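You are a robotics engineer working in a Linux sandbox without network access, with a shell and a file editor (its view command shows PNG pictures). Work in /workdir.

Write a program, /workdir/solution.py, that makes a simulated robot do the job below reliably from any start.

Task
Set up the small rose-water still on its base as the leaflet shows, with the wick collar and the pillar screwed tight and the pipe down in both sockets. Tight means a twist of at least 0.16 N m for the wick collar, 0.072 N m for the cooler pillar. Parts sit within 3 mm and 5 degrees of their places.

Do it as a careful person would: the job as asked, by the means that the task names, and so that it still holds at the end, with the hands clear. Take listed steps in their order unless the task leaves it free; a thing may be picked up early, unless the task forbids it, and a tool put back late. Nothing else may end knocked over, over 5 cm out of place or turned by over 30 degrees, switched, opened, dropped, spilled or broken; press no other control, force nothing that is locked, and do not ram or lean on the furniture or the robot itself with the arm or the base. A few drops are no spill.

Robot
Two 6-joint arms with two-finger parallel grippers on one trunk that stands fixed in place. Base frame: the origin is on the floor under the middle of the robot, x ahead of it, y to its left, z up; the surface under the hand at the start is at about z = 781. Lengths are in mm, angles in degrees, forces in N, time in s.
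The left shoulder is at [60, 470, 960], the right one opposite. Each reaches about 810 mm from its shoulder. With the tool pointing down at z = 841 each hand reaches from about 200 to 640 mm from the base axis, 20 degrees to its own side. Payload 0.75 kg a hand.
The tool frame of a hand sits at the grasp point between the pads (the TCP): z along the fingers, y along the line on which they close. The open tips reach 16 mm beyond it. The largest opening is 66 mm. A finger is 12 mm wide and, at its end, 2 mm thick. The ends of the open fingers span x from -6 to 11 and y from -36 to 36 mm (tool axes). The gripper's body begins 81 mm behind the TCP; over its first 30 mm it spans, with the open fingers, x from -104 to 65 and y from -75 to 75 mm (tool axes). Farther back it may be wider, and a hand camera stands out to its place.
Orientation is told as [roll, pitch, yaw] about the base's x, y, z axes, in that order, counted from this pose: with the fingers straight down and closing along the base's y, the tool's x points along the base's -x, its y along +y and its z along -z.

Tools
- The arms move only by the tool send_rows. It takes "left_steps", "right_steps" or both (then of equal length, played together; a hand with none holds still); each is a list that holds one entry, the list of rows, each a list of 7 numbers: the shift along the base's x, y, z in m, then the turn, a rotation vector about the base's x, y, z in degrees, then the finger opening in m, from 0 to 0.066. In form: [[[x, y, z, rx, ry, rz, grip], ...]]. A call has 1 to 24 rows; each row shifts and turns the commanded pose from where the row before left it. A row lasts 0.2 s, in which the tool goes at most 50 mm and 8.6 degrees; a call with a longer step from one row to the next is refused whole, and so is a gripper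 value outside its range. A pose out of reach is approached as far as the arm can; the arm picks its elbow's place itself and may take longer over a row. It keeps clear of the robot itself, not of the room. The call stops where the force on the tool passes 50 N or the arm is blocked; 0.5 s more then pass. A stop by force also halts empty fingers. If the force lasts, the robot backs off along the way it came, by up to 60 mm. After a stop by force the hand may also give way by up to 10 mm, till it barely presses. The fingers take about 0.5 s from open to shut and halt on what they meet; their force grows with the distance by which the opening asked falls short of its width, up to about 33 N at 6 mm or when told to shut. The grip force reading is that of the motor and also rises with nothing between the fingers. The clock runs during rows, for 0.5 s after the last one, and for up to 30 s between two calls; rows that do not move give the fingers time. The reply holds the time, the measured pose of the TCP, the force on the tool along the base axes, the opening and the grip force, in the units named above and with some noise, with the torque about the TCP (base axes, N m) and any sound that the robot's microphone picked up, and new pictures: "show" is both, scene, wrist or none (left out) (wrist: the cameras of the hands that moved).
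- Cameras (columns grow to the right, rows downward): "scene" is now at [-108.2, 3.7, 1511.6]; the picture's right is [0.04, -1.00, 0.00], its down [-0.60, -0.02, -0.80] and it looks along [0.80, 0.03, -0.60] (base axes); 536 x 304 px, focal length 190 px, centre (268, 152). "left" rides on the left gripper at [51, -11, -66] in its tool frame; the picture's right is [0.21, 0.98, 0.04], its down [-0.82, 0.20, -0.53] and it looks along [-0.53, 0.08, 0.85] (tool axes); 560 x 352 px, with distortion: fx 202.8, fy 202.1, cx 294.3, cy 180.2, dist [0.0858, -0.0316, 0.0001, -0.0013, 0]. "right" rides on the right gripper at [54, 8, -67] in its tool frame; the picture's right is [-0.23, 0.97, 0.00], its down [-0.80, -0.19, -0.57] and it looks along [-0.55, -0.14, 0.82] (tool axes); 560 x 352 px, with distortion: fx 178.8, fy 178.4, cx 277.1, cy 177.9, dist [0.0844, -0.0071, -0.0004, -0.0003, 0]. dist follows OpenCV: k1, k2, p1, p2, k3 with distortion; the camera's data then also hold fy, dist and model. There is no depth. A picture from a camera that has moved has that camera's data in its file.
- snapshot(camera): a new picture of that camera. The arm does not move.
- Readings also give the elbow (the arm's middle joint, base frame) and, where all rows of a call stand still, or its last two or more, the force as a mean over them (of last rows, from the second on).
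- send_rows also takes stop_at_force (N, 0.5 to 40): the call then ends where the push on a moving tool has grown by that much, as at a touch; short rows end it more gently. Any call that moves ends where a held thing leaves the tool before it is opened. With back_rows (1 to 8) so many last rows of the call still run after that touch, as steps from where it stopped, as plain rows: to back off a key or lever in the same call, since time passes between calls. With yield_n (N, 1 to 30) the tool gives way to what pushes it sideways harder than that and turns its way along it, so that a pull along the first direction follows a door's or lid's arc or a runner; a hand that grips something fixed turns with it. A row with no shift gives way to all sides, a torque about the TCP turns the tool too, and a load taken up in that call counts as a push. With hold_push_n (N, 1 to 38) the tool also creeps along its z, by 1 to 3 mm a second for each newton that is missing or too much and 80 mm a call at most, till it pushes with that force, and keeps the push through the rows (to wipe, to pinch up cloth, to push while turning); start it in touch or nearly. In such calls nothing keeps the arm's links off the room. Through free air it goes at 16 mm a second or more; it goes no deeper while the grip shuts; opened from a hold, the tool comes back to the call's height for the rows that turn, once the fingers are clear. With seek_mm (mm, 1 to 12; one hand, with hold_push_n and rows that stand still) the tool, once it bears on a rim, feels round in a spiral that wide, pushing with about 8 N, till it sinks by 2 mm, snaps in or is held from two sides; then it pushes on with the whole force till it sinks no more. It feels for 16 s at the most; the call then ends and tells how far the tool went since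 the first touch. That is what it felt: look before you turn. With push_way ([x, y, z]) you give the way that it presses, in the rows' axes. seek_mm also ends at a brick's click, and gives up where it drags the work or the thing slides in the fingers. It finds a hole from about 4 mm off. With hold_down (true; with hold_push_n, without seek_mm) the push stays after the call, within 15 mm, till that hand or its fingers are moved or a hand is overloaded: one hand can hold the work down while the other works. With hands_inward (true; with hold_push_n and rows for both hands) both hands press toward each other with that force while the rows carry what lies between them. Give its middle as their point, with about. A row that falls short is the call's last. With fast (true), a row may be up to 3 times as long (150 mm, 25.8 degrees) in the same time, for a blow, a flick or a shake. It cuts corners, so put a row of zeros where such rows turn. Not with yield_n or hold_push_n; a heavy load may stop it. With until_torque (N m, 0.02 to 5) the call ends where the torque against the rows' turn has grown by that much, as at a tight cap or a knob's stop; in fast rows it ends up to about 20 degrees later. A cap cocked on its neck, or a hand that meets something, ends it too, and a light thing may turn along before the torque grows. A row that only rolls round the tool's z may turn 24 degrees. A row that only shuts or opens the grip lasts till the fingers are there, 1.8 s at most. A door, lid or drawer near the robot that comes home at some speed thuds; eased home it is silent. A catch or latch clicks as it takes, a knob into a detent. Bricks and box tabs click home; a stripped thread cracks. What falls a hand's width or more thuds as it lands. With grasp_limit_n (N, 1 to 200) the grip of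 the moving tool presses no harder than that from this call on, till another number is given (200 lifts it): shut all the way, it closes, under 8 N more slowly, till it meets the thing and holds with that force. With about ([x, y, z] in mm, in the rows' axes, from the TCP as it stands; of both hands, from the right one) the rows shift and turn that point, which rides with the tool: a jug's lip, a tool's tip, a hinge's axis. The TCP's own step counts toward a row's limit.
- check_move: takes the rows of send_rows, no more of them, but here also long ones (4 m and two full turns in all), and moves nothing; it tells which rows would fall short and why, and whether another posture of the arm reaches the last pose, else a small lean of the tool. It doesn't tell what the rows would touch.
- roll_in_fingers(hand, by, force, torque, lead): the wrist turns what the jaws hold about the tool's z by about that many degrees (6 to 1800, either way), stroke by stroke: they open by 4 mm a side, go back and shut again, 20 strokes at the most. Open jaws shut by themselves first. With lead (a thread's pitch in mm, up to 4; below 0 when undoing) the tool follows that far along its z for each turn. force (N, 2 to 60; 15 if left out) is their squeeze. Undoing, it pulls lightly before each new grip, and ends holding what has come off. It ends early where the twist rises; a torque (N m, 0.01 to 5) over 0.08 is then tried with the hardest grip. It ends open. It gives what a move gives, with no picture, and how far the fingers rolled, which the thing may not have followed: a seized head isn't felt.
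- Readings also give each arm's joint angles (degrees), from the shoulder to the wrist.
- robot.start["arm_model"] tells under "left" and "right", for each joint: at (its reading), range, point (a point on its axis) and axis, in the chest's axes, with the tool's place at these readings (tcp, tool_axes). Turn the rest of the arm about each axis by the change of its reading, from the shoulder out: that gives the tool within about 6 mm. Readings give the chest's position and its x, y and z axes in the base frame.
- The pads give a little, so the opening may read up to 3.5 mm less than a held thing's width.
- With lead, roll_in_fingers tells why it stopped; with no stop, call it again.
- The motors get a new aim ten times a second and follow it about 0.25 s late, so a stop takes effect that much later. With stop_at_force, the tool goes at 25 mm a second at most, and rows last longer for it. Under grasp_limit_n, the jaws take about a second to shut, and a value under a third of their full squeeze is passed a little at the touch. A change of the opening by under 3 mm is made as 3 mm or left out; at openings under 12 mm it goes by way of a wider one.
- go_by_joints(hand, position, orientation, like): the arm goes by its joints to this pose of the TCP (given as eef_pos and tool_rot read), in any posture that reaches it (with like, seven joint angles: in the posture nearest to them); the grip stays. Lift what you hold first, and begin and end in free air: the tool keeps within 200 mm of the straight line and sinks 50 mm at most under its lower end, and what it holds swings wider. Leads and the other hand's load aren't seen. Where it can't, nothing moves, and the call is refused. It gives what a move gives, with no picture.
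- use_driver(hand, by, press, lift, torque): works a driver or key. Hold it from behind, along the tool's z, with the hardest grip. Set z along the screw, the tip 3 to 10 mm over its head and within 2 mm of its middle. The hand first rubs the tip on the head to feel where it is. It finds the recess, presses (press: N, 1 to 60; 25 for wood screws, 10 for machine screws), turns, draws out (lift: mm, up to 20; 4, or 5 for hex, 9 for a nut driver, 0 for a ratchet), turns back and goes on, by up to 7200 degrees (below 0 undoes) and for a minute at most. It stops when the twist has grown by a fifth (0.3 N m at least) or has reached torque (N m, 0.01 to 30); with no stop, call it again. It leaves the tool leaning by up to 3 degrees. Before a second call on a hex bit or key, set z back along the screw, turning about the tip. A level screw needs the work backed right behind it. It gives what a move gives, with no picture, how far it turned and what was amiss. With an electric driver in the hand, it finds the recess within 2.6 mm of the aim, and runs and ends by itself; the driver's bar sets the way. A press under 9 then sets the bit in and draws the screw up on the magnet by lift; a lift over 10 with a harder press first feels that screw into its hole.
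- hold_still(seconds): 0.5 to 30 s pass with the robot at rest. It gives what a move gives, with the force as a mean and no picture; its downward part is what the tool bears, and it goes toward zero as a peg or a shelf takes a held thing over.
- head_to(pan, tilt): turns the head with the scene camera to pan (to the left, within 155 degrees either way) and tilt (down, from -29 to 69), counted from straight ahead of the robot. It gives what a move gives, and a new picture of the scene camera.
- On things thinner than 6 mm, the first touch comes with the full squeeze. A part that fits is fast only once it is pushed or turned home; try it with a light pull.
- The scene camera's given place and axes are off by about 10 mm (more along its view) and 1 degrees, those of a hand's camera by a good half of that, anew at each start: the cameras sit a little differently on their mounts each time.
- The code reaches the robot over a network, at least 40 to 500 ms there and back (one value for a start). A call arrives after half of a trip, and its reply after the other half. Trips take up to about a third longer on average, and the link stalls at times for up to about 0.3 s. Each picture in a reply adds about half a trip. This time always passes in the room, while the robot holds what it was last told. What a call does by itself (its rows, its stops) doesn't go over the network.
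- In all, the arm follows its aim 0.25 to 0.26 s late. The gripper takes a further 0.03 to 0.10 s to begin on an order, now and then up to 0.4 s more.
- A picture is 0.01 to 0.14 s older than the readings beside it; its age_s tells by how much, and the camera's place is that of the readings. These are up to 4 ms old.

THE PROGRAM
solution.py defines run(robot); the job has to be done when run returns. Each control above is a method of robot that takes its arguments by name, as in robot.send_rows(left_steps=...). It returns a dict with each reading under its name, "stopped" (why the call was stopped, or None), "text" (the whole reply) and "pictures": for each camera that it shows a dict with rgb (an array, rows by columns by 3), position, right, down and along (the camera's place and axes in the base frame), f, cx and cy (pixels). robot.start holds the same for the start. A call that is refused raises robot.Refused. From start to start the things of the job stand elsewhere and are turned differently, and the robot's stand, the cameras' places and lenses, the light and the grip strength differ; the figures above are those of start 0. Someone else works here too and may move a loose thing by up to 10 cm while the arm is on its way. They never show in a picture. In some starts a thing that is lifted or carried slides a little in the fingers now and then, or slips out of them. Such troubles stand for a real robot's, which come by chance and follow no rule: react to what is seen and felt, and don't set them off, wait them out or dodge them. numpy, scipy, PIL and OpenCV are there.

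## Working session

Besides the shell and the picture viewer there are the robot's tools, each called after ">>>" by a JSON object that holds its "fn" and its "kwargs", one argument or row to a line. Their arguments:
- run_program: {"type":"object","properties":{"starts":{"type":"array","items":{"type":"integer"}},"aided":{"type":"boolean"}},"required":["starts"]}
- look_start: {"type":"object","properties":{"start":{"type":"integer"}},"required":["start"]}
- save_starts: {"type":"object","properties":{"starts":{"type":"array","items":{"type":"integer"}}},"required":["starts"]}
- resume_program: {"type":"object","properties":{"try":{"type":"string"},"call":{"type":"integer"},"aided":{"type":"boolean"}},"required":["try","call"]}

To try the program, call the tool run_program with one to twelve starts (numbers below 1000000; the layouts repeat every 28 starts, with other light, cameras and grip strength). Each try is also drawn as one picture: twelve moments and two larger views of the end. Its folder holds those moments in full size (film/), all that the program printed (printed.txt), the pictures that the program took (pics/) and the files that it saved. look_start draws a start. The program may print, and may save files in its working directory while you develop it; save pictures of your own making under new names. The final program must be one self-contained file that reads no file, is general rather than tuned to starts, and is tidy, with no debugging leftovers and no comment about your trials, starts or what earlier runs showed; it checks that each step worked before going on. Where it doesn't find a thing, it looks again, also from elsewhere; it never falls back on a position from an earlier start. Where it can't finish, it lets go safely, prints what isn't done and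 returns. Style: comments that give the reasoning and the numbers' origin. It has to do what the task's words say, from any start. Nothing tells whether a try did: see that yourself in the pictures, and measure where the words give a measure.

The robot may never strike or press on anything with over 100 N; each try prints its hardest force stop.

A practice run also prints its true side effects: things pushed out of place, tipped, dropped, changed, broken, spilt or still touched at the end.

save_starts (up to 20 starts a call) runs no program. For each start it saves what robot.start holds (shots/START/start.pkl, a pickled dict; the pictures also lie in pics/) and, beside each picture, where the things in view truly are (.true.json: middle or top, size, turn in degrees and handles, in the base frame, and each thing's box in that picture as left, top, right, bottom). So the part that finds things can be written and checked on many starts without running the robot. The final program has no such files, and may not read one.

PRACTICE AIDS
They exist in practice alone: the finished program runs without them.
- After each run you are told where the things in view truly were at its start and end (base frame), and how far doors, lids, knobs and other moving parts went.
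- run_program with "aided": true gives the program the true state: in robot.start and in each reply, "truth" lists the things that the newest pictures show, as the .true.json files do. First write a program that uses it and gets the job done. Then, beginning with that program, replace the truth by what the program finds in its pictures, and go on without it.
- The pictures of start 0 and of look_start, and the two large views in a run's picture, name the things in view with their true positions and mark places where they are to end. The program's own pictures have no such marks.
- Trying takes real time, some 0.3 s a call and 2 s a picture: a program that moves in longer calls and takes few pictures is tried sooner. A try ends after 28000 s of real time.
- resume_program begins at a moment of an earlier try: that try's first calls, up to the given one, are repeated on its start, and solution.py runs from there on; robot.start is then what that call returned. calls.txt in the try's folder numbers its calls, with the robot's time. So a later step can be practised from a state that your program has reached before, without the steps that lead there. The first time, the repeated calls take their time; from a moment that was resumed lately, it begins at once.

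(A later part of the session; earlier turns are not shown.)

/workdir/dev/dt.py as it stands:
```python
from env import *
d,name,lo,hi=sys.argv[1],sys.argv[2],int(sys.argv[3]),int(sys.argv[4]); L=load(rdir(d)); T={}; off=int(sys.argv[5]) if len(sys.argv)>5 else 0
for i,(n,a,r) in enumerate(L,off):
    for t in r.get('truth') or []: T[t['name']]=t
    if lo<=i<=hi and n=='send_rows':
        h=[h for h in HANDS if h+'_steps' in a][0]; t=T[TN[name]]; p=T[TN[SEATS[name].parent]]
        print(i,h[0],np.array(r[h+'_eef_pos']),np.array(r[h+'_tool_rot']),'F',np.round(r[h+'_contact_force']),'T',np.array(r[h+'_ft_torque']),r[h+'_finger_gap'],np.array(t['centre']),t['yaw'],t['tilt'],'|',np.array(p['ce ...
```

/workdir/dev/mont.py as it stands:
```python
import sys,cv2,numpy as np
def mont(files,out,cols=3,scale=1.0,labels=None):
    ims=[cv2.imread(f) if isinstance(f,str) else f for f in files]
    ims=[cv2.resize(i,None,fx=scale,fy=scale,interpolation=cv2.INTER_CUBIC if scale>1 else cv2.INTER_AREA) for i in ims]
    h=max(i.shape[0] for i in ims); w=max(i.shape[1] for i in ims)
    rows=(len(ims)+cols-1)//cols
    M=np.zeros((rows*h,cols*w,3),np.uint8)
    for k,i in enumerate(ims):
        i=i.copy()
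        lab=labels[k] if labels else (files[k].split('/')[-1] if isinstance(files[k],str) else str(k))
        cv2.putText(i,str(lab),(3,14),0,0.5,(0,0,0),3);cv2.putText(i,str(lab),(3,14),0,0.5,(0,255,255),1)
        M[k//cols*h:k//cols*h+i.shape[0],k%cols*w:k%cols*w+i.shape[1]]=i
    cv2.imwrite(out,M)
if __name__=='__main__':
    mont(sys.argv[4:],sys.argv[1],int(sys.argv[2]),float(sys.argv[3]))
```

```bash
cd /workdir; cp -r src old/src10; cat dev/seg.sh; cat dev/rec.py | head -90; python3 dev/summ.py 045 60 | cut -c1-220 | head -60
```

```text
#!/bin/bash
# seg.sh 045s48 lo hi [exclude-regex]
d=$(ls -d /workdir/runs/${1/s/*_start} | tail -1)
awk -v lo=$2 -v hi=$3 '/^== /{c=$(NF-2); p=(c>=lo && c<=hi)} p' $d/dbg.txt | grep -v "found?\|review\|  meet${4:+\\|$4}" | tr -s ' ' | cut -c1-150
# ---- dev only: recorder
import pickle, time, sys, os, glob
np.set_printoptions(linewidth=200, suppress=True, precision=2)
exec(open('/workdir/dev/tr.py').read())
class Rec:
    def __init__(s, robot):
        s.r = robot; s.start = robot.start; s.Refused = robot.Refused
        s.f = open('log.pkl', 'wb'); s.n = 0; s.put('start', {}, robot.start)
        s.truth = {}; s.see(robot.start)
    def see(s, r):
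        for t in r.get('truth') or []: s.truth[t['name']] = t
        if r.get('heard'): dbg('SOUND', s.n, r['heard'])
    def put(s, name, a, r):
        pickle.dump((name, a, r), s.f); s.f.flush()
    def __getattr__(s, name):
        def f(**a):
            r = getattr(s.r, name)(**a); s.n += 1; s.put(name, a, r); s.see(r); return r
        return f
_dbg = open('dbg.txt', 'w')
def dbg(*a): print(*a, file=_dbg, flush=True)
def keep(job, views, errors, landmarks, sightings):
    pickle.dump((errors, landmarks, sightings, [v.frame for v in views]), open('cal2.pkl', 'wb')); dbg('sightings', sightings.astype(int))
def truth(job, arm, thing=None):
    T = job.rig.robot.truth
    if not T: return
    thing = thing or arm.load
    dbg('     TRUE', job.rig.robot.n, true_off(thing.name, T))
def mark(job, what, name):
    pickle.dump(pack(job), open(f'st_{job.rig.robot.n:04d}.pkl', 'wb')); dbg('==', what, name, 'call', job.rig.robot.n, 't', job.rig.reply['time_s'])
def report(job):
    mark(job, 'end', ''); r = job.rig.robot
    if r.truth:
        r.snapshot(camera='scene')
        for n in SEATS: dbg('FINAL', true_off(n, r.truth))
def _explore(job, plain=Job.explore):
    r = job.rig.robot
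    if r.start['time_s'] < 1: return plain(job)
    for f in sorted(glob.glob('/workdir/runs/*/st_*.pkl'))[::-1]:
        S = pickle.load(open(f, 'rb'))
        if abs(S['t'] - r.start['time_s']) < 20 and all(norm(np.array(S['p'][h]) - r.start[h + '_eef_pos']) < 8 for h in HANDS) and S['start'] == os.getcwd().split('start')[-1]: break
    else: raise Exception('no state')
    dbg('resumed', f); unpack(job, S); r.n = int(f[-8:-4]); r.truth = {**S['truth'], **r.truth} if r.truth or 'truth' in r.start else {}
    for a in job.arms: job.rig.snapshot(a.hand)
Job.explore = _explore
045_start60 end@1221 1954.3 
  [tighten collar@115] strokes 1090:0.17 1110:0.38 1130:0.32 sq38 n47; 
  [tighten pillar@503] strokes 1540:0.12 1560:0.17 1580:0.23 sq26 n79; 
  [seat bottle@686] 2 descents; 
  [seat drum@784] approach [ 1.6 -0.1 2.7 0.2 -0.2 -0.2] [2.7, -2.5, 10.7]; 22 descents; 
  [seat pipe@899] inhand pipe 0.29 347 [ 0.7 0.4 0.3 -0.3 0. 0.1]; inhand pipe 0.29 347 [ 0.7 0.4 0.3 -0.3 0. 0.1]; inhand pipe 0.39 258 [ 5.5 -0.1 -8.4 2.3 1.1 1.4]; SOUND 981 thud; FAIL pipe something was heard to fall
  [recover pipe@981] review pipe 0.15 2178 [-1. 0.6 2.3 0.6 -0.7 0.5]; 
  [seat pipe@1029] route 0.62 [4. 1.9]; check pipe 0.36 509 [ 1.4 1.2 0.4 -0.1 -0.1 1.4]; check pipe 0.41 526 [11.7 3. 8.1 -3.1 -1.3 3. ]; inhand pipe 0.29 273 [-6.7 0.4 -1.8 1.2 -5.4 -2.9]; inhand pipe 0.45 228 [-25. 2.
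  [recover pipe@1042] SOUND 1045 thud; 
  [seat pipe@1090] approach [ 0.9 1.6 2.1 0.4 -0.3 0.1] [1.5, 3.9, 5.0]; route 0.0 [-3.2 4. ]; FAIL pipe the right arm has no free way 1103; 
  [recover pipe@1103] route 0.0 [-2.3 4. ]; FAIL pipe the right arm has no free way 1105; 
  [recover pipe@1105] 8 descents; 
  [seat pipe@1179] FAIL touch 2.1227162900101804; approach [1.4 0.2 1.8 0.5 0.3 0.2] [-13.4, -0.5, 5.5]; FAIL pipe a pose was out of reach 1213; 
  [recover pipe@1213] FAIL pipe no hand can bring the pipe to its place 1219; 
  [end@1221] FINAL funnel [ 1.4 2.2 -1.3] yaw -36 tilt 0; FINAL pipe [493.6 100.8 75.9] yaw -53 tilt 2;
```

```bash
cd /workdir; dev/seg.sh 045s60 899 990 | cut -c1-200 | head -90
```

```text
== seat pipe call 899 t 1349.2
pipe 15.6 [('left', 17, 52)]
 check pipe 0.73 441 [-0.7 0.7 -0. -0. -0. -0.3]
 check pipe 0.67 452 [-0.1 0.1 -0.2 0. -0. 0.1]
 approach [ 0.3 0. 0.6 -0.4 -0.1 -0.1] [9.9, -9.8, -4.4]
 grip 16.7 17.1 32.6
 inhand pipe 0.7 294 [-0.3 0.1 -0.5 -0.1 -0.1 -0.1]
pipe 24.7 [('left', 17, 52), ('right', 17, 52)]
 inhand pipe 0.66 298 [-0. -0.3 -0.1 0.1 -0.2 -0.3]
 check pipe 0.64 537 [ 1.2 1. -1.2 1.9 -1.3 0.1]
 check pipe 0.68 522 [-0.2 0.3 0.3 -0.6 0.7 0.3]
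 approach [-0.8 -0.9 -0.5 -0.8 0.6 0.2] [2.2, 0.3, 5.4]
 grip 18.3 16.7 32.9
 inhand pipe 0.42 341 [-2. -3. -1.2 2.5 1.3 -1.8]
 inhand pipe 0.29 347 [ 0.7 0.4 0.3 -0.3 0. 0.1]
 inhand pipe 0.29 347 [ 0.7 0.4 0.3 -0.3 0. 0.1]
 check base 0.59 1393 [ 0.2 -1.5 0.1 -0.2 0. 0. ]
 check base 0.6 1342 [-0.7 0.1 -0.2 0. 0. -0.3]
 trials [170, 20, -26]
 ends 38 -49
 sight 0.44 [ 5.8 -3.9 2. -10.7 -4.5 -2.8]
 vantage [-11. -5. 14.] 0.8 1.0
 inhand pipe 0.39 258 [ 5.5 -0.1 -8.4 2.3 1.1 1.4]
 check base 0.71 842 [ 0.2 -0.9 0.2 -0. -0.1 -0. ]
 bearer head [-0.1 0.2 -0. 0. 0. 0. ]
 bearer drum [-0. -0. 0. -0. 0. 0.]
 inhand pipe 0.39 259 [ 0.5 -0.4 0.2 0. 0.2 -0.3]
 check base 0.69 1001 [ 0.1 0.4 -0.3 -0. 0. -0.1]
 bearer head [ 0. 0.2 -0. 0. -0. 0. ]
 bearer drum [ 0. -0. 0. -0. 0. -0.]
 check base 0.68 1241 [-0.4 0.9 0.5 -0. 0.1 0.1]
 check base 0.62 2549 [ 0.5 -1.4 0.2 -0. 0.1 -0.1]
 whole 0.47 927
 near pipe [ 0.55 279.3 ] [ 0.1 0.1 -0. -0. 0. -0. ]
 near head [ 0.58 439.22] [-0.1 -0. 0.1 -0. -0. 0. ]
 near drum [ 0.49 440.71] [-0.1 0.3 -0.2 -0. -0. -0. ]
 spot [118, 196] 107.0 turn [ 0.6 -1. 0.3] shift [ 0.3 0.3 -0.7] off [ 0.4 -2.9 29.5 1.1 -0.7 0.7]
 TRUE 952 pipe [-4.4 -0.3 28.9] yaw -6 tilt 1 base 482,-90,-87
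 above 8 [0.8 7.2] 0.7 [-7.3, -3.9, -0.8]
 above 5 [0.7 5.4] 0.8 [-1.6, -1.0, 2.0]
 above 3.5 [0.5 3.3] 0.8 [4.1, 0.9, 3.2]
 TRUE 955 pipe [-5.2 2.8 18.9] yaw -8 tilt 0 base 482,-90,-87
 pivot [-0.1 -0. 0. 0.1 -0. 0. ]
 down [ 0.7 18.5] [2.4, 0.2, 4.2]
 pivot [-0.3 -0. 0.2 0. -0.3 0. ]
 down [ 0.4 15. ] [2.1, 1.8, 4.5]
 pivot [-0.9 0. 0.8 -0. -1. 0. ]
 down [ 0.7 14.6] [5.1, 2.1, 7.2]
 pivot [-0.7 -0. 0.6 0. -0.8 0. ]
 down [ 0.8 14.6] [-2.7, -1.2, 4.3]
 pivot [-0.7 -0. 0.6 0. -0.8 -0. ]
 down [ 0.7 14.6] [1.4, 0.2, 6.7]
 pivot [ 0.1 -0. -0.1 0.1 0.1 -0. ]
 down [ 1.1 13.9] [-0.3, -0.4, 5.1]
 pivot [ 0.6 0. -0.7 -0. 0.9 0. ]
 down [1. 8.3] [2.6, 1.8, 5.0]
 pivot [-0.5 0. 0.5 -0. -0.6 0. ]
 down [1.6 7.4] [5.6, 2.1, 8.8]
 pivot [-0.1 0. 0.1 -0. -0.2 -0. ]
 down [1.5 5.9] [8.9, 3.6, 10.2]
 pivot [ 0.1 0. -0.1 -0. 0.1 0. ]
 down [1.3 5.3] [6.9, 3.8, 8.4]
 pivot [-0.1 0. 0.1 -0. -0.1 0. ]
 down [1.4 1.8] [3.5, 1.9, 6.3]
 pivot [ 0.5 0. -0.5 -0. 0.6 0. ]
 down [1.9 0.1] [6.9, 1.9, 9.1]
SOUND 981 thud
FAIL pipe something was heard to fall 981
== recover pipe call 981 t 1491.1
```

```bash
cd /workdir; cat dev/tr.py; cat dev/pics.py; cd dev; python3 dt.py 045s60 pipe 915 982 | cut -c1-170 | head -60
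```

```text
TN={'base':'still base','burner':'spirit burner','collar':'wick collar','ring':'stove ring','pot':'still pot','basket':'petal basket','head':'onion head','pillar':'cooler pillar','bottle':'receiver bottle','funnel':'drip funnel','drum':'cooler drum','pipe':'swan neck pipe'}
TN2={**TN,'lamp':'spirit burner'}
def tthing(n,T):
    t=T[TN[n]]; s=T['still base']['size'][0]/318; Rz=about(2,t['yaw'])
    if t['tilt']>20: Rz=Rz@about(0,t['tilt'])
    return Thing(n,pose(np.array(t['centre'])-s*Rz@SHAPES[n].middle,Rz),s)
def true_off(n,T):
    p=SEATS[n].parent if n=='collar' else 'base'
    if TN[n] not in T or TN[p] not in T: return n+' ?'
    t,b=T[TN[n]],T[TN[p]]; s=T['still base']['size'][0]/318
    if n=='collar':
        return f"{n} dist-seat {norm(np.subtract(t['centre'],b['centre']))-s*(26.3+12.75-17.5):.1f} yaw {wrap(t['yaw']-b['yaw']):.0f} tilt {t['tilt']:.0f}/{b['tilt']:.0f}"
    at=np.zeros(3); k=n
    while k!='base': at+=SEATS[k].place; k=SEATS[k].parent
    B=tthing('base',T); B.frame=moved(B.frame,2*UP); d=(np.array(t['centre'])-B.at(at+SHAPES[n].middle))@B.frame[:3,:3]
    return f"{n} {d.round(1)} yaw {wrap(t['yaw']-b['yaw']):.0f} tilt {t['tilt']:.0f} base {b['centre'][0]:.0f},{b['centre'][1]:.0f},{b['yaw']:.0f}"
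def pack(job):
    rig,sc=job.rig,job.scene; nm=lambda c: c and (c.name if isinstance(c,Thing) else c.hand)
    S=dict(t=rig.reply['time_s'],p={h:rig.reply[h+'_eef_pos'] for h in HANDS},start=os.getcwd().split('start')[-1],truth=rig.robot.truth,reply={k:v for k,v in rig.reply.items() if k!='pictures'},
      scene={k:v for k,v in sc.__dict__.items() if k not in('things','lost','boards')},things={n:(t.frame,t.scale,nm(t.carrier)) for n,t in sc.things.items()},lost=[t.name for t in sc.lost],boards=[(b.frame,b.half) for b in sc.boards],
      job={k:v for k,v in job.__dict__.items() if k not in('rig','scene','arms','doubted')},rng=RANDOM.bit_generator.state)
    for h,a in rig.arms.items(): S[h]={k:(nm(v) if k=='load' else v) for k,v in a.__dict__.items() if k not in('rig','view')}
    return S
def unpack(job,S):
    rig,sc=job.rig,job.scene; sc.__dict__.update(S['scene']); job.__dict__.update(S['job']); sc.things={n:Thing(n,*v[:2]) for n,v in S['things'].items()}
    sc.lost={sc.things[n] for n in S['lost']}; sc.boards=[Slab(*b) for b in S['boards']]; RANDOM.bit_generator.state=S['rng']
    for h,a in rig.arms.items(): a.__dict__.update(S[h]); a.load=sc.things.get(a.load)
    for n,t in sc.things.items(): t.ride_on({**sc.things,**rig.arms}.get(S['things'][n][2]))
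from env import *
ims=[];lab=[]
for a in sys.argv[2:]:
    r0,k=a.split(':'); r=sorted(glob.glob(f'/workdir/runs/{r0.replace("s","*_start")}'))[-1]; L=load(r)
    for p in k.split(','):
        if p[0]=='f':
            i=cv2.imread(glob.glob(f'{r}/film/{int(p[1:]):02d}_*.png')[0]); ims.append(cv2.resize(i,None,fx=352/i.shape[0],fy=352/i.shape[0])); lab.append(r0+':'+p)
        else:
            lo,hi=map(int,(p.split('-')*2)[:2])
            for i in range(lo,min(hi+1,len(L))):
                for n,pc in L[i][2].get('pictures',{}).items():
                    im=np.asarray(pc['rgb'],np.uint8)[...,::-1]; ims.append(np.ascontiguousarray(im if n=='scene' else im[::-1,::-1])); lab.append(f'{r0}:{i}{n[0]}')
if sys.argv[1]=='c': mont([i[130:330,170:390] for i in ims],'/workdir/dev/m1.png',min(4,len(ims)),1.8,lab)
else: mont(ims,'/workdir/dev/m1.png',min(3,len(ims)),float(sys.argv[1]),lab)
916 r [ 400.1 -190.2 1092. ] [ 33.  -23.3  37.7] F [-9. -5. -4.] T [-0.15  0.16  0.15] 36.6 [ 400. -142. 1012.] -97.0 11 | [482. -90. 792.] 0
918 r [ 399.5 -174.7 1067.3] [ 33.4 -25.5  37.4] F [ 2. -0.  4.] T [-0.15  0.15  0.16] 30.7 [ 400. -142. 1012.] -97.0 11 | [482. -90. 792.] 0
920 r [ 398.8 -164.  1057.8] [ 34.  -24.6  37.7] F [-8. -5. -3.] T [0.   0.15 0.14] 30.7 [ 400. -142. 1012.] -97.0 11 | [482. -90. 792.] 0
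921 r [ 399.5 -159.6 1052.4] [ 33.8 -24.8  37.7] F [ 2. -0.  5.] T [-0.2   0.2   0.22] 30.7 [ 400. -142. 1012.] -97.0 11 | [482. -90. 792.] 0
922 r [ 399.1 -156.1 1048.5] [ 33.8 -24.8  37.7] F [1. 1. 4.] T [-0.19  0.21  0.18] 30.7 [ 400. -142. 1012.] -97.0 11 | [482. -90. 792.] 0
923 r [ 397.7 -155.1 1045.8] [ 33.8 -24.7  37.7] F [2. 0. 5.] T [-0.16  0.17  0.2 ] 30.7 [ 400. -142. 1012.] -97.0 11 | [482. -90. 792.] 0
924 r [ 399.2 -156.1 1045.4] [ 33.5 -25.   38. ] F [ 1. -4.  4.] T [-0.05  0.2   0.31] 18.3 [ 400. -144. 1013.] -100.0 13 | [482. -90. 792.] 0
925 l [ 403.4 -118.5 1040.3] [  36.6  -48.2 -123.2] F [-12.  16.  -5.] T [-0.24 -0.08  0.02] 17.1 [ 400. -144. 1013.] -100.0 13 | [482. -90. 792.] 0
926 l [ 403.5 -118.4 1040.2] [  36.6  -48.1 -123.3] F [-5.  6. -3.] T [-0.14 -0.04  0.07] 31.0 [ 397. -144. 1013.] -106.0 20 | [482. -90. 792.] 0
927 l [ 394.   -73.1 1068.7] [  36.5  -48.  -123. ] F [ 11. -13.   1.] T [-0.08 -0.22  0.16] 31.0 [ 397. -144. 1013.] -106.0 20 | [482. -90. 792.] 0
928 l [ 358.5  469.  1135.6] [  0.  -17.4  -0.2] F [ 8. -0.  5.] T [-0.03 -0.3  -0.05] 31.0 [ 397. -144. 1013.] -106.0 20 | [482. -90. 792.] 0
930 r [ 478.6 -118.3 1100.1] [ 41.5 -33.3  43. ] F [-14.  -5.  -7.] T [-0.03 -0.2  -0.27] 16.7 [ 475. -103. 1070.] -97.0 12 | [482. -90. 792.] 0
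932 l [ 434.5  -23.1 1149.3] [  7.6 -47.2 -58.1] F [-10.  15.  -9.] T [ 0.19  0.17 -0.01] 31.0 [ 476. -103. 1070.] -97.0 12 | [482. -90. 792.] 0
934 l [ 352.8  -67.9 1080.9] [  3.7  67.1 177. ] F [ 2. -1.  3.] T [-0.12  0.11 -0.25] 31.0 [ 476. -103. 1070.] -97.0 12 | [482. -90. 792.] 0
935 l [ 398.   -83.3 1054.1] [-46.3  66.4 125.3] F [-6. 18. -2.] T [0.04 0.1  0.24] 31.0 [ 476. -103. 1070.] -97.0 12 | [482. -90. 792.] 0
937 l [ 449.6  366.3 1125.8] [ 28.8   1.6 -61.3] F [11. -4.  6.] T [ 0.02 -0.14 -0.06] 31.0 [ 476. -103. 1070.] -97.0 12 | [482. -90. 792.] 0
938 l [ 355.6  471.3 1135. ] [ -0.1 -17.1   0.3] F [ 8. -1.  6.] T [ 0.07 -0.21  0.03] 31.0 [ 476. -103. 1070.] -97.0 12 | [482. -90. 792.] 0
939 r [ 466.3 -126.8 1114.7] [ 35.5 -44.3  50.2] F [13.  6.  3.] T [-0.24  0.12  0.21] 16.7 [ 469. -108. 1087.] -95.0 2 | [482. -90. 792.] 0
941 r [ 478.2 -116.  1087. ] [ 37.6 -45.5  50.7] F [-12.  -6.  -4.] T [-0.18  0.04  0.04] 16.7 [ 481.  -97. 1060.] -93.0 1 | [482. -90. 792.] 0
942 r [ 479.3 -114.5 1064.2] [ 37.6 -45.7  50.6] F [3. 0. 4.] T [-0.18  0.12  0.26] 16.7 [ 482.  -95. 1037.] -93.0 1 | [482. -90. 792.] 0
944 l [ 515.2   55.7 1117.2] [  59.7   64.7 -104.9] F [-10.  16.  -4.] T [-0.03  0.12  0.27] 31.0 [ 482.  -95. 1037.] -93.0 1 | [482. -90. 792.] 0
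945 l [437.9 -99.3 993.6] [-161.8   86.4   15. ] F [-0.  2.  2.] T [ 0.01  0.17 -0.07] 31.0 [ 482.  -95. 1037.] -93.0 1 | [482. -90. 792.] 0
947 l [ 153.6  179.9 1132.5] [ -3.5 -16.  -65.8] F [-2.  5. -5.] T [ 0.07 -0.07  0.02] 31.0 [ 482.  -95. 1037.] -93.0 1 | [482. -90. 792.] 0
948 l [ 391.4   26.1 1089. ] [21.5 53.1 97.6] F [-12.   9.  -4.] T [ 0.17  0.01 -0.24] 31.0 [ 482.  -95. 1037.] -93.0 1 | [482. -90. 792.] 0
949 l [ 528.6   -9.3 1032. ] [ 71.8  23.1 167.5] F [-18.  11.  -2.] T [-0.05  0.08 -0.24] 31.0 [ 482.  -95. 1037.] -93.0 1 | [482. -90. 792.] 0
951 l [ 430.   382.4 1129.5] [-22.8  -7.1  27.4] F [11. -1.  5.] T [-0.13 -0.24  0.04] 31.0 [ 482.  -95. 1037.] -93.0 1 | [482. -90. 792.] 0
952 l [ 356.3  468.9 1132.6] [ -0.5 -17.1   0.5] F [ 9. -0.  6.] T [-0.07 -0.26 -0.02] 31.0 [ 482.  -95. 1037.] -93.0 1 | [482. -90. 792.] 0
953 r [ 481.2 -113.5 1058.1] [ 38.8 -45.   49. ] F [-7. -4. -1.] T [0.02 0.14 0.28] 16.7 [ 484.  -94. 1031.] -94.0 0 | [482. -90. 792.] 0
954 r [ 482.6 -113.2 1056.3] [ 38.8 -44.9  48.7] F [-2. -1.  2.] T [0.04 0.21 0.24] 16.7 [ 485.  -93. 1029.] -94.0 0 | [482. -90. 792.] 0
955 r [ 482.4 -113.5 1054.2] [ 38.8 -44.8  48.7] F [4. 1. 3.] T [-0.04  0.17  0.25] 16.7 [ 485.  -94. 1027.] -95.0 0 | [482. -90. 792.] 0
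956 r [ 482.5 -113.5 1052.7] [ 38.5 -44.9  49. ] F [2. 0. 4.] T [-0.12  0.17  0.24] 16.7 [ 485.  -94. 1026.] -94.0 0 | [482. -90. 792.] 0
958 r [ 481.8 -113.8 1049.2] [ 38.8 -44.7  48.8] F [2. 2. 4.] T [-0.03 -0.03  0.04] 16.7 [ 485.  -94. 1022.] -95.0 0 | [482. -90. 792.] 0
960 r [ 481.4 -113.5 1048.7] [ 39.1 -44.8  48.6] F [5. 2. 7.] T [-0.15  0.14  0.24] 16.7 [ 484.  -93. 1022.] -95.0 1 | [482. -90. 792.] 0
962 r [ 481.4 -113.4 1048.7] [ 39.1 -44.8  48.6] F [-3. -1.  4.] T [-0.06  0.03  0.05] 16.7 [ 484.  -93. 1022.] -95.0 1 | [482. -90. 792.] 0
964 r [ 481.4 -113.4 1048.7] [ 39.  -44.9  48.8] F [1. 0. 7.] T [-0.19  0.14  0.23] 16.7 [ 484.  -93. 1022.] -95.0 1 | [482. -90. 792.] 0
966 r [ 482.3 -112.8 1048. ] [ 39.1 -44.9  48.4] F [-0. -0.  5.] T [-0.1   0.08  0.15] 16.7 [ 485.  -93. 1021.] -95.0 0 | [482. -90. 792.] 0
968 r [ 482.7 -114.4 1042.5] [ 39.1 -44.5  48.4] F [3. 2. 5.] T [-0.1   0.13  0.16] 16.7 [ 485.  -97. 1014.] -94.0 5 | [482. -90. 792.] 0
970 r [ 482.9 -113.2 1041.3] [ 39.4 -45.2  48.2] F [6. 2. 9.] T [-0.15  0.04  0.08] 16.7 [ 486.  -97. 1013.] -94.0 6 | [482. -90. 792.] 0
972 r [ 482.6 -113.3 1039.8] [ 39.7 -45.3  48. ] F [ 9.  4. 10.] T [-0.15  0.06  0.09] 16.7 [ 487.  -97. 1012.] -96.0 7 | [482. -90. 792.] 0
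974 r [ 483.  -114.2 1039.1] [ 39.8 -45.3  47.8] F [7. 4. 8.] T [-0.12 -0.16 -0.35] 16.7 [ 487.  -99. 1011.] -97.0 7 | [482. -90. 792.] 0
976 r [ 482.  -115.5 1035.8] [ 39.6 -44.7  48. ] F [4. 2. 6.] T [ 0.04 -0.24 -0.37] 16.4 [ 489. -102. 1008.] -99.0 11 | [482. -90. 792.] 0
978 r [ 480.9 -115.4 1034.1] [ 39.8 -44.6  48. ] F [7. 2. 9.] T [-0.21  0.04  0.08] 16.4 [ 489. -103. 1007.] -100.0 13 | [482. -90. 792.] 0
980 r [ 481.8 -115.9 1033.5] [ 39.5 -44.1  47.8] F [-8. -4. -2.] T [-0.04  0.14  0.17] 16.4 [ 490. -104. 1006.] -100.0 13 | [482. -90. 792.] 0
981 r [ 481.9 -116.  1033.5] [ 39.4 -44.   47.9] F [-3. -0. -2.] T [-0.04 -0.18 -0.23] 30.4 [465. -65. 803.] -152.0 87 | [482. -90. 792.] 0
982 r [ 481.9 -116.  1033.5] [ 39.4 -44.   47.9] F [-4. -0. -1.] T [-0.12 -0.21 -0.18] 30.4 [465. -65. 803.] -152.0 87 | [482. -90. 792.] 0
```

```bash
cd /workdir; cat dev/env.py; dev/seg.sh 045s60 784 898 "pivot\|down\|above" | tail -32; grep FINAL runs/045_start60/dbg.txt
```

```text
import sys,glob,pickle,time,json,os
sys.path.insert(0,'/workdir/dev')
for _f in sorted(glob.glob('/workdir/src/*.py')): exec(compile(open(_f).read(),_f,'exec'))
from mont import mont
np.set_printoptions(linewidth=200,suppress=True,precision=2)
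def load(d):
    L=[]; f=open(d+'/log.pkl','rb')
    while True:
        try: L.append(pickle.load(f))
        except Exception: return L
def truths(L):
    T={}
    for _,_,r in L:
        for t in r.get('truth') or []: T[t['name']]=t
    return T
def dbg(*a): print(*a)
def mkview(n,r,errs,state=None):
    if state is not None: r=dict(state,pictures=r['pictures'])
    v=View(n,r)
    if n in HANDS: v.tool,v.frame=v.placed(errs[n])
    return v
def plane(v,o,ex,ey,xr,yr,z=4,grid=10):
    X,Y=np.meshgrid(np.arange(xr[0],xr[1],1/z),np.arange(yr[1],yr[0],-1/z))
    im=cv2.remap(v.rgb[...,::-1],v.pixels(o+X[...,None]*ex+Y[...,None]*ey).astype(np.float32),None,cv2.INTER_CUBIC)
    if grid:
        for x in range(int(np.ceil(xr[0]/grid))*grid,int(xr[1]),grid):
            for y in range(int(np.ceil(yr[0]/grid))*grid,int(yr[1]),grid):
                c=(int((x-xr[0])*z),int((yr[1]-y)*z)); cv2.drawMarker(im,c,(255,255,0) if x and y else (0,0,255),0,9 if x%50==0 and y%50==0 else 3)
    return im
exec(open('/workdir/dev/tr.py').read())
def overlay(v,ts,half,z,others=(),c=None):
    ts=ts if isinstance(ts,list) else [ts]
    c=ts[0].middle if c is None else c; d=unit(c-v.eye); ex=unit(np.cross(d,UP)); ey=np.cross(ex,d); im=plane(v,c,ex,ey,(-half,half),(-half,half),z,0)
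    for k,t in enumerate(ts):
        p=t.at(visible_outline(t,v,[o for o in [*ts,*others] if o is not t])[0])-v.eye; p=p[p@d>1]; p=p*(norm(c-v.eye)/(p@d))[:,None]
        for x,y in zip(p@ex,p@ey): cv2.circle(im,(int((x+half)*z*4),int((half-y)*z*4)),3,[(255,255,0),(0,255,0),(255,0,255)][k%3],-1,cv2.LINE_AA,2)
    return im
def survey_of(d):
    """calibrated survey views of a run (cached), with its truth"""
    d=sorted(glob.glob(f'/workdir/runs/{d.replace("s","*_start")}'))[-1]; L=load(d); T=truths(L[:13]); views=[]
    for name,a,r in L[1:13]: views+=[View(n,r) for n in r['pictures']]
    if not os.path.exists(d+'/cal2.pkl'):
        r=calibrate(views); pickle.dump((*r,[v.frame for v in views]),open(d+'/cal2.pkl','wb'))
    errs,marks,cnt,fr=pickle.load(open(d+'/cal2.pkl','rb'))
    for v,f in zip(views,fr):
        v.frame=f
        if v.name in HANDS: v.tool=v.placed(errs[v.name])[0]
    return [v for v in views if v.name in HANDS],errs,T,marks,cnt
def rdir(d): return sorted(glob.glob(f'/workdir/runs/{d.replace("s","*_start")}'))[-1]
def state(d,n=None):
    d=rdir(d); f=sorted(glob.glob(d+'/st_*.pkl'))[-1] if n is None else f'{d}/st_{n:04d}.pkl'; S=pickle.load(open(f,'rb'))
    class Rb: start=S['reply']; truth=S['truth']
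    job=Job(Rb); unpack(job,S); return job
def calls(d,lo,hi,text=False):
    L=load(rdir(d))
    for i in range(lo,hi+1):
        n,a,r=L[i]
        if n=='send_rows':
            for h in HANDS:
                if h+'_steps' in a:
                    s=np.array(a[h+'_steps'][0]); print(i,h[0],len(s),(s[:,:3].sum(0)*1000).round(),s[:,3:6].sum(0).round(),round(s[-1,6]*1e3),'gap',r[h+'_finger_gap'],r['time_s'],np.round(r[h+'_eef_pos']),np.delete(r[h+'_joint angles'],2).round(),'F',np.round(r[h+'_contact_force']),r['stopped'] or '')
        else: print(i,n,r.get('stopped') or '')
        if text: print('   ',[l for l in r['text'].split('\n') if not l.startswith(('left','right','time','chest','head'))])
    return L
def views_of(d,lo,hi,job,L=None):
    L=L or load(rdir(d)); errs={a.hand:a.errors for a in job.arms}; st={}; out=[]
    for i,(n,a,r) in enumerate(L[:hi+1]):
        st={**st,**r}
        if i>=lo: out+=[mkview(k,r,errs,st) for k in r.get('pictures',{}) if k in HANDS]
    return out
 grip 53.6 55.0 33.6
 inhand drum 0.6 754 [-0.6 -0.5 -0.4 0.1 -0.2 0. ]
 vantage [-14. 22. 11.] 0.6 1.0
 inhand drum 0.67 765 [ 0.2 0.5 0.1 -0.6 -0. 0.4]
 check base 0.78 1562 [ 0.9 -0.8 -1.3 -0.1 -0.3 -0.1]
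 bearer pillar [-0. 0. 0. -0. -0. -0.]
 inhand drum 0.72 771 [ 0.1 -0.4 0.2 0.1 -0. -0.1]
 check base 0.8 1697 [ 0.6 0.2 -0.1 0. -0.1 -0.1]
 bearer pillar [-0.3 -0.1 -0. -0. 0. -0. ]
 check base 0.67 1264 [-0.4 -0.9 1.6 -0.1 0. -0.1]
 check base 0.64 703 [-0.4 0.4 -0.1 -0.1 -0. 0.1]
 whole 0.54 898
 near drum [ 0.61 341.68] [ 0.2 -0.2 -0.1 0. -0. -0. ]
 near pillar [ 0.59 181.62] [ 0.2 0.2 -0.6 -0. 0. -0. ]
 spot [202, 290] 56.0 turn [ 0.4 -0.2 -2.5] shift [-0.6 -0.5 0.2] off [ 2.1 0.9 43.4 -0.2 -0.4 -2.5]
 TRUE 829 drum [ 1.3 0.7 42.4] yaw 0 tilt 0 base 482,-90,-87
 TRUE 833 drum [-0.8 -0.2 31.4] yaw 3 tilt 1 base 482,-90,-87
 inhand drum 0.69 777 [ 0.3 0.3 -0.4 0. 0.4 0. ]
 check base 0.79 1631 [ 0.4 0.2 -0.4 0.1 0. 0.3]
 bearer pillar [-0.1 -0. -0. 0. -0. -0. ]
 check base 0.76 1943 [-0.7 0.7 0.4 -0.1 -0.1 -0.3]
 check base 0.75 719 [ 0.7 -0.1 -0. 0. 0. -0.3]
 whole 0.42 892
 near drum [ 0.55 313.57] [-0.1 0. -0.1 0. 0. 0. ]
 near pillar [ 0.73 108.26] [ 0.2 -0.2 -0.2 0. 0. 0. ]
 spot [223, 255] 58.0 turn [-0.3 0.3 1.3] shift [ 1.4 -0.5 -0.2] off [-1.1 -2.9 50.4 0.3 -1.3 1.4]
 TRUE 861 drum [-0.9 -2.1 49.4] yaw 3 tilt 1 base 482,-90,-87
 TRUE 868 drum [ 0.3 0.8 29.4] yaw 1 tilt 1 base 482,-90,-87
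 check base 0.71 1647 [ 0. -0.6 -1. 0. -0.2 -0. ]
 check base 0.77 1499 [-1.3 2. 0.4 0.3 -0. 0.4]
 verify drum 0.69 2288 [0.8 1.8 1.1]
 TRUE 899 drum [ 0.3 0.8 -0.6] yaw 0 tilt 2 base 482,-90,-87
FINAL burner [ 1.  -0.3 -1. ] yaw 83 tilt 0 base 482,-90,-87
FINAL collar dist-seat -0.2 yaw -113 tilt 0/0
FINAL ring [ 1.  -1.3 -0.9] yaw -7 tilt 0 base 482,-90,-87
FINAL pot [ 1.  -1.3 -0.3] yaw 155 tilt 0 base 482,-90,-87
FINAL basket [ 0.1 -0.3 -0.4] yaw 38 tilt 0 base 482,-90,-87
FINAL head [ 1.  -0.3 -0.2] yaw 164 tilt 0 base 482,-90,-87
FINAL pillar [ 0.2  0.  -1.5] yaw 163 tilt 0 base 482,-90,-87
FINAL bottle [ 1.3  1.2 -1.4] yaw -179 tilt 0 base 482,-90,-87
FINAL funnel [ 1.4  2.2 -1.3] yaw -36 tilt 0 base 482,-90,-87
FINAL drum [ 1.3  0.7 -0.6] yaw 2 tilt 2 base 482,-90,-87
FINAL pipe [493.6 100.8  75.9] yaw -53 tilt 2 base 482,-90,-87
```

```bash
cd /workdir/dev; python3 pics.py 1.0 045s60:928-951
```

```text
(no output)
```

View /workdir/dev/m1.png

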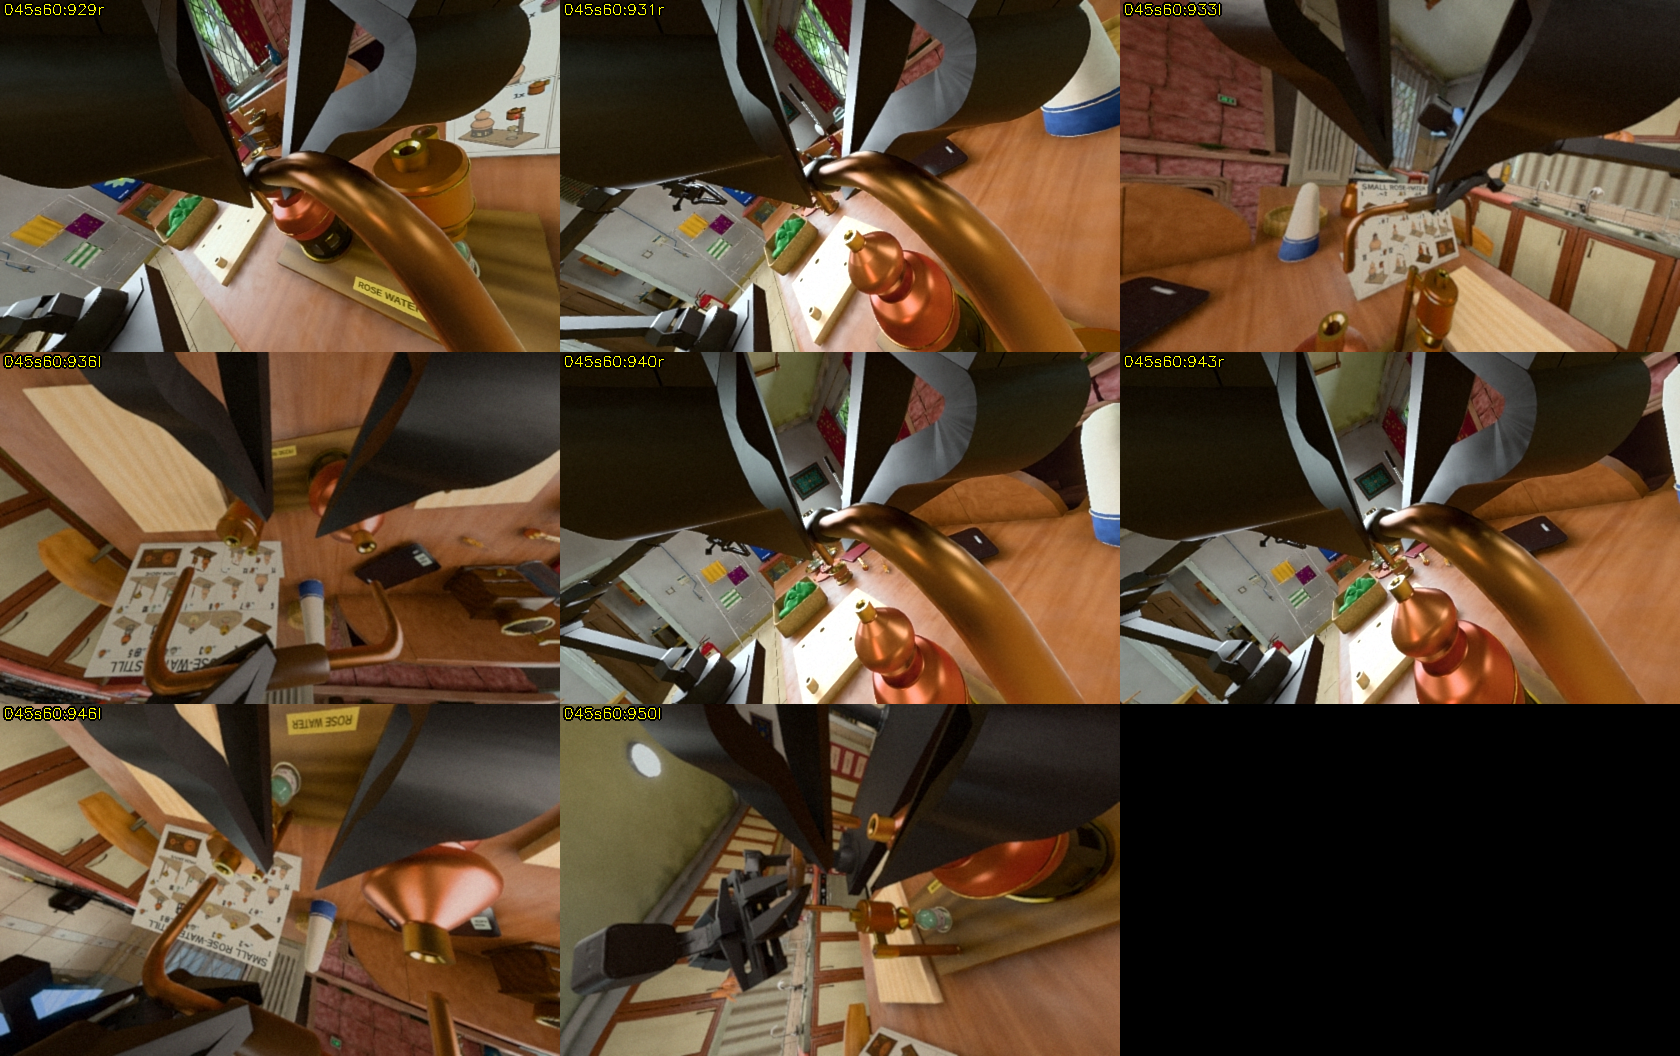

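```bash
cd /workdir; python3 dev/summ.py 045 80 72 74 | cut -c1-260
```

```text
045_start72 end@1124 1988.0 
  [tighten collar@122] strokes 1135:0.49 1155:0.75 1174:0.49 sq34 n51; 
  [seat burner@250] check burner 0.39 709 [ 0.3 0. 0.3 -0.6 -2. 1.2]; 
  [seat ring@289] 2 descents; 
  [seat pot@349] FAIL stall; FAIL stall; inhand pot 0.7 612 [-3.8 -1.1 4.1 0.4 -4.1 -0.5]; FAIL pot stopped in row 4 (left hand): the arm was blocked; the commanded pose is now the measured one 395; 
  [seat basket@447] verify basket 0.32 495 [0.4 0.3 0.1]; 
  [seat pillar@528] check base 0.82 298 [-1.4 3.6 4.7 -0.3 -0.3 0.3]; 
  [tighten pillar@573] check base 0.51 1507 [ 3.2 -8.5 -4.5 0. -0.2 0.1]; strokes 1600:0.34 1620:0.14 1640:0.30 sq26 n82; 
  [seat funnel@855] approach [ 2.7 1.2 0.6 -0.3 0.5 0.9] [3.6, 1.4, 2.0]; 
  [seat drum@902] approach [ 0.6 0.4 -2.2 -0.9 0.1 1.5] [5.5, 1.3, 2.3]; 11 descents; 
  [seat pipe@976] FAIL pipe no hand can bring the pipe to its place 976; 
  [recover pipe@976] review pipe 0.39 2165 [ 0.4 1.2 -0.6 -0.8 0.8 -0.1]; 
  [seat pipe@1023] check pipe 0.57 416 [ 5.4 -2.5 4.9 0.6 0.8 2. ]; check pipe 0.59 414 [-5. 1.1 -3. 0.3 0.3 1.9]; check base 0.38 696 [ 1.2 0. -1.8 -0. 0. -0.4]; 8 descents; 
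  [end@1124] FINAL pot [-1.8 2. -0.2] yaw 128 tilt 0; FINAL basket [-2.8 2. 0.9] yaw 167 tilt 0; FINAL head [-1.8 3. 0.8] yaw -26 tilt 0;
045_start74 end@1236 2041.6 
  [seat burner@14] approach [ 2. -1. 1.2 -0.3 -0.2 0.1] [-8.2, 6.7, 1.4]; 
  [seat collar@50] approach [-0.5 -0.7 -2.7 -0.2 0.2 -0.1] [3.3, 4.4, 2.7]; 
  [tighten collar@126] strokes 1060:0.73 1080:0.64 1100:0.76 sq26 n45; 
  [seat ring@281] inhand ring 0.94 102 [ 0.8 -1.2 -10.5 2.6 10.8 1.8]; FAIL ring it is not clear how the ring lies in the fingers 334; 2 descents; 
  [seat ring@360] FAIL ring it is not clear how the ring lies in the fingers 384; 
  [seat ring@410] FAIL ring it is not clear how the ring lies in the fingers 435; 
  [recover ring@435] review ring 0.76 5404 [ -3.3 0.8 -14.1 -0.7 0.6 0.1]; 
  [tighten pillar@685] strokes 1700:0.44 1720:0.42 1740:0.41 sq38 n87; 
  [seat bottle@890] FAIL bottle a pose was out of reach 954; 2 descents; 
  [seat funnel@1005] FAIL funnel no hand can bring the funnel to its place 1005; 
  [seat funnel@1052] FAIL funnel no hand can bring the funnel to its place 1052; 
  [seat funnel@1098] FAIL funnel no hand can bring the funnel to its place 1098; 
  [seat funnel@1144] FAIL funnel no hand can bring the funnel to its place 1144; 
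  [seat funnel@1190] FAIL funnel no hand can bring the funnel to its place 1190; 
  [seat funnel@1236] FAIL funnel no hand can bring the funnel to its place 1236; 
  [end@1236] FINAL funnel [-328.9 162.7 -79.7] yaw 95 tilt 62; FINAL drum [-365.1 -19.3 -114.4] yaw 168 tilt 0; FINAL pipe [-361.2 -92.8 -191.2] yaw 168 tilt 0;
045_start80 end@1283 2542.9 
  [seat collar@46] gone? bottle 0.02 453; FAIL collar the bottle seems to have moved 79; 
  [recover collar@79] review bottle 0.08 2093 [ 0. 0.5 0.5 0.2 0.4 -0. ]; 
  [seat collar@104] check collar 0.35 321 [-0.5 -0.3 -0.2 0. 0. -0. ]; check collar 0.37 377 [-0.1 0.2 -0.1 0. -0. 0. ]; 
  [tighten collar@141] strokes 1300:0.36 1320:0.09 1340:0.39 sq38 n57; 
  [seat ring@315] inhand ring 0.71 413 [-6.3 -0.1 5. 0.8 -5.6 1. ]; 
  [seat pot@349] 2 descents; 
  [seat basket@409] FAIL basket the basket has slipped out of the fingers 423; 
  [seat pillar@545] check base 0.85 975 [ 4.1 -3.5 0.2 -0.1 -0.3 1.2]; 2 descents; 
  [tighten pillar@615] strokes 1449:0.14 1467:0.15 1486:0.17 sq30 n80; 
  [seat drum@879] 14 descents; 
  [seat pipe@957] approach [ 1.1 -0.9 -3.1 -0.3 0.1 -0.1] [4.4, 4.0, 4.7]; inhand pipe 0.58 189 [-11.3 0.1 7.7 -0.7 -8.6 -0.3]; inhand pipe 0.6 198 [-10.5 0.9 3. -0.3 -8.9 -0.2]; FAIL pipe it is not clear how the pipe lies in the fingers 1013; 
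  [seat pipe@1039] FAIL pipe it is not clear how the pipe lies in the fingers 1048; 
  [seat pipe@1073] FAIL pipe it is not clear how the pipe lies in the fingers 1095; 
  [recover pipe@1095] check pipe 0.58 395 [ 6.1 -6.9 2.6 -2.2 -2.8 -3.7]; approach [ 3.2 -1.8 2.4 -0.2 0.1 -0.4] [16.1, 5.3, 8.1]; FAIL pipe the fingers have missed the pipe 1134; 
  [recover pipe@1134] 9 descents; 
  [seat pipe@1214] approach [-0.2 2. 1.8 0.4 0. 0. ] [-0.8, 6.9, 7.0]; inhand pipe 0.74 268 [ 2.6 0.7 5.6 -1.1 0.8 0.1]; 10 descents; 
  [end@1283] FINAL pipe [-1.8 -1.8 -0.6] yaw -1 tilt 2;
```

```bash
cd /workdir; for d in runs/04[1-5]_start*; do awk -v d=$d '/^== /{p=($3=="pipe")} p&&/^pipe /{plan=$0} p&&/sight /{s=$2} p&&/whole/{w=$2" "$3} p&&/ spot /{sp=$0; getline; sub(/.*off/,"",sp); sub(/base.*/,"",$0); print substr(d,6), "sight",s,"whole",w, sp, $0}' $d/dbg.txt; done | tr -s ' ' | sed 's/_start/s/' | cut -c1-150
```

```text
041s11 sight whole [-0. 0.3 31.1 -0.2 0.2 0.8] TRUE 1090 pipe [-0.9 1.4 30.2] yaw 0 tilt 0 
041s12 sight whole [-0.3 -0.1 33.1 -0.1 0. -0.2] TRUE 980 pipe [-1.9 -1.3 33. ] yaw -1 tilt 1 
041s14 sight whole [-0.7 1.8 28.8 -0.7 -0.9 0.1] TRUE 1119 pipe [-1.7 2.7 28.3] yaw 0 tilt 1 
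041s15 sight whole [-0.2 -1.9 35.2 0.4 -0.1 -0.9] TRUE 923 pipe [-0.1 -3. 32.7] yaw -1 tilt 0 
041s15 sight whole [-2.4 1.5 31. 0. -0.5 -1.3] TRUE 948 pipe [-1.6 1.2 29.7] yaw -2 tilt 1 
041s16 sight whole [-3.5 -0.7 26.1 0.7 2.6 -0.1] TRUE 1003 pipe [-1.6 -1. 25.8] yaw -180 tilt 2 
041s16 sight whole [-2.5 0.8 22.5 -1.8 5. 0.9] TRUE 1022 pipe [-1.6 -2. 22.8] yaw 179 tilt 4 
041s16 sight whole [ 1.2 -2.4 34.5 0.1 -0.3 -0.5] TRUE 1043 pipe [ 2.4 -3. 34.8] yaw -180 tilt 2 
041s16 sight whole [ 1.5 0.1 26. -0.3 1.3 2.4] TRUE 1070 pipe [ 1.4 -1. 25.8] yaw -179 tilt 2 
041s16 sight whole [-0.3 -2.3 28.2 -1.6 1.5 1.4] TRUE 1091 pipe [ 0.4 -2. 27.8] yaw -177 tilt 2 
041s16 sight whole [-0.1 -1. 33.1 0.3 0.1 -1.3] TRUE 1158 pipe [ 0.4 -1. 31.8] yaw -180 tilt 1 
041s17 sight whole [-2.3 2. 29.7 0.7 0.8 -1. ] TRUE 1146 pipe [-2.7 -0.5 28.4] yaw 0 tilt 1 
041s20 sight whole [-1.1 -1.6 28.2 -1.8 -0.5 -0.7] TRUE 929 pipe [-1.8 -3.5 27.6] yaw -1 tilt 4 
041s21 sight whole [-1.2 0. 24.8 -0.3 0.7 0.7] TRUE 1166 pipe [ 0.4 -31. 39.3] yaw -6 tilt 62 
041s21 sight whole [-1.3 -0.5 32.2 0.1 -0.3 0.9] TRUE 1288 pipe [-5.5 -4.7 32.3] yaw 2 tilt 1 
041s21 sight whole [-2.8 -0.5 35.7 2.6 1.6 3.6] TRUE 1317 pipe [-2.4 -4.2 35.3] yaw 5 tilt 2 
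041s5 sight whole [-0.8 0.4 26.5 -0.4 -0. -0.1] TRUE 1000 pipe [-2.6 -0.6 26. ] yaw -1 tilt 1 
041s6 sight whole [-1. -0.8 30. -0.1 0.4 -1.7] TRUE 881 pipe [-1.4 -2.3 28.4] yaw -2 tilt 0 
042s1 sight 0.64 whole 0.62 963 [ 0.1 1.3 26.5 0.3 -0.3 -0.7] TRUE 985 pipe [-1. -0.7 26. ] yaw -1 tilt 1 
042s10 sight 0.6 whole 0.54 471 [ 1.6 -4.1 25.7 -0.3 0.8 4.1] TRUE 987 pipe [-0.8 -1. 26.1] yaw -2 tilt 1 
042s10 sight 0.75 whole 0.45 865 [ 0.7 -0.6 34.3 0.7 3.7 4.6] TRUE 1119 pipe [-5.5 0.4 26.1] yaw 4 tilt 6 
042s16 sight 0.63 whole 0.62 1031 [-0.1 -1.3 31.8 0.4 0.6 0.8] TRUE 1219 pipe [-0.5 -2.7 30.8] yaw 0 tilt 1 
042s19 sight 0.59 whole 0.68 667 [-2.3 -0.2 28.4 -0.2 0. -0.5] TRUE 913 pipe [-3.6 -1.5 28.5] yaw -1 tilt 1 
042s2 sight 0.58 whole 0.53 860 [ 2. -0. 23.3 -0.6 0.3 -0.5] TRUE 1562 pipe [ 1.1 -0.8 24.9] yaw 0 tilt 3 
042s22 sight 0.58 whole 0.67 976 [-2.1 0.4 30.8 0.9 -0.4 -1.1] TRUE 993 pipe [-3.3 -0.7 28.3] yaw -1 tilt 1 
042s25 sight 0.47 whole 0.67 862 [-0.7 0.2 31.4 -0.5 -0.3 0.1] TRUE 1102 pipe [-0.1 0.7 29.5] yaw -1 tilt 0 
042s8 sight 0.57 whole 0.61 473 [ 0.8 0.2 27.5 0.1 -0.2 0.5] TRUE 884 pipe [-0.3 -0.4 26.6] yaw 0 tilt 1 
043s28 sight 0.75 whole 0.59 255 [-2.7 5.2 31. 0. -1.4 -0.8] TRUE 926 pipe [-2.4 2.6 30.3] yaw -1 tilt 3 
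043s31 sight 0.58 whole 0.63 671 [-0. 1.2 23.7 -1.5 -1.2 -0.7] TRUE 1350 pipe [-0.1 -1.4 23.2] yaw -1 tilt 3 
043s32 sight 0.66 whole 0.68 801 [-4.8 -0.3 30.1 0.5 -1.7 -0.7] TRUE 1033 pipe [-5.4 -1.2 28.9] yaw -1 tilt 1 
043s35 sight 0.65 whole 0.79 470 [-0.1 1.6 29.7 -0.5 0.4 0.5] TRUE 865 pipe [-0.4 1.9 29.1] yaw -1 tilt 1 
043s37 sight 0.67 whole 0.72 625 [-0.6 -1.7 28.7 -0.9 -1.3 -1.2] TRUE 993 pipe [-0.1 -1.5 26.3] yaw -2 tilt 2 
043s41 sight 0.56 whole 0.49 443 [-4.2 -1.5 27.5 0.7 0.1 -0.6] TRUE 1044 pipe [-4.6 -1.7 26.1] yaw 0 tilt 1 
043s44 sight 0.62 whole 0.81 399 [-1.2 -9.1 32.9 0. -0.9 4.9] TRUE 1018 pipe [-0.5 -4.8 29.8] yaw 0 tilt 1 
043s55 sight 0.63 whole 0.63 464 [-2.3 1.1 26. -0.4 0.3 1.4] TRUE 983 pipe [-1.2 2.1 26.2] yaw 1 tilt 1 
045s42 sight 0.65 whole 0.54 464 [-1.5 -1.6 30.8 -0.1 -0.4 -0.2] TRUE 957 pipe [-2.3 -0.7 30.3] yaw 0 tilt 1 
045s45 sight 0.6 whole 0.61 694 [ 2. 0.3 30.3 0.3 0.3 1.4] TRUE 958 pipe [ 4.4 -0.2 28.4] yaw 0 tilt 0 
045s53 sight 0.65 whole 0.76 366 [-2.4 1. 28.3 -1.4 -0.8 0.9] TRUE 864 pipe [-3.7 -1.3 27.5] yaw 2 tilt 3 
045s60 sight 0.44 whole 0.47 927 [ 0.4 -2.9 29.5 1.1 -0.7 0.7] TRUE 952 pipe [-4.4 -0.3 28.9] yaw -6 tilt 1 
045s72 sight 0.61 whole 0.6 316 [-1.3 -1.7 29.5 -0.3 0.7 0.8] TRUE 1093 pipe [-1.6 -2. 29.8] yaw 2 tilt 5 
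045s80 sight 0.49 whole 0.69 509 [ 2.1 -1.5 36. -0.3 -0.5 1. ] TRUE 1252 pipe [ 1.3 -1.9 35.4] yaw 1 tilt 1 awk: fatal: cannot open file `runs/044_start44/dbg.txt' for reading: No such file or directory
```

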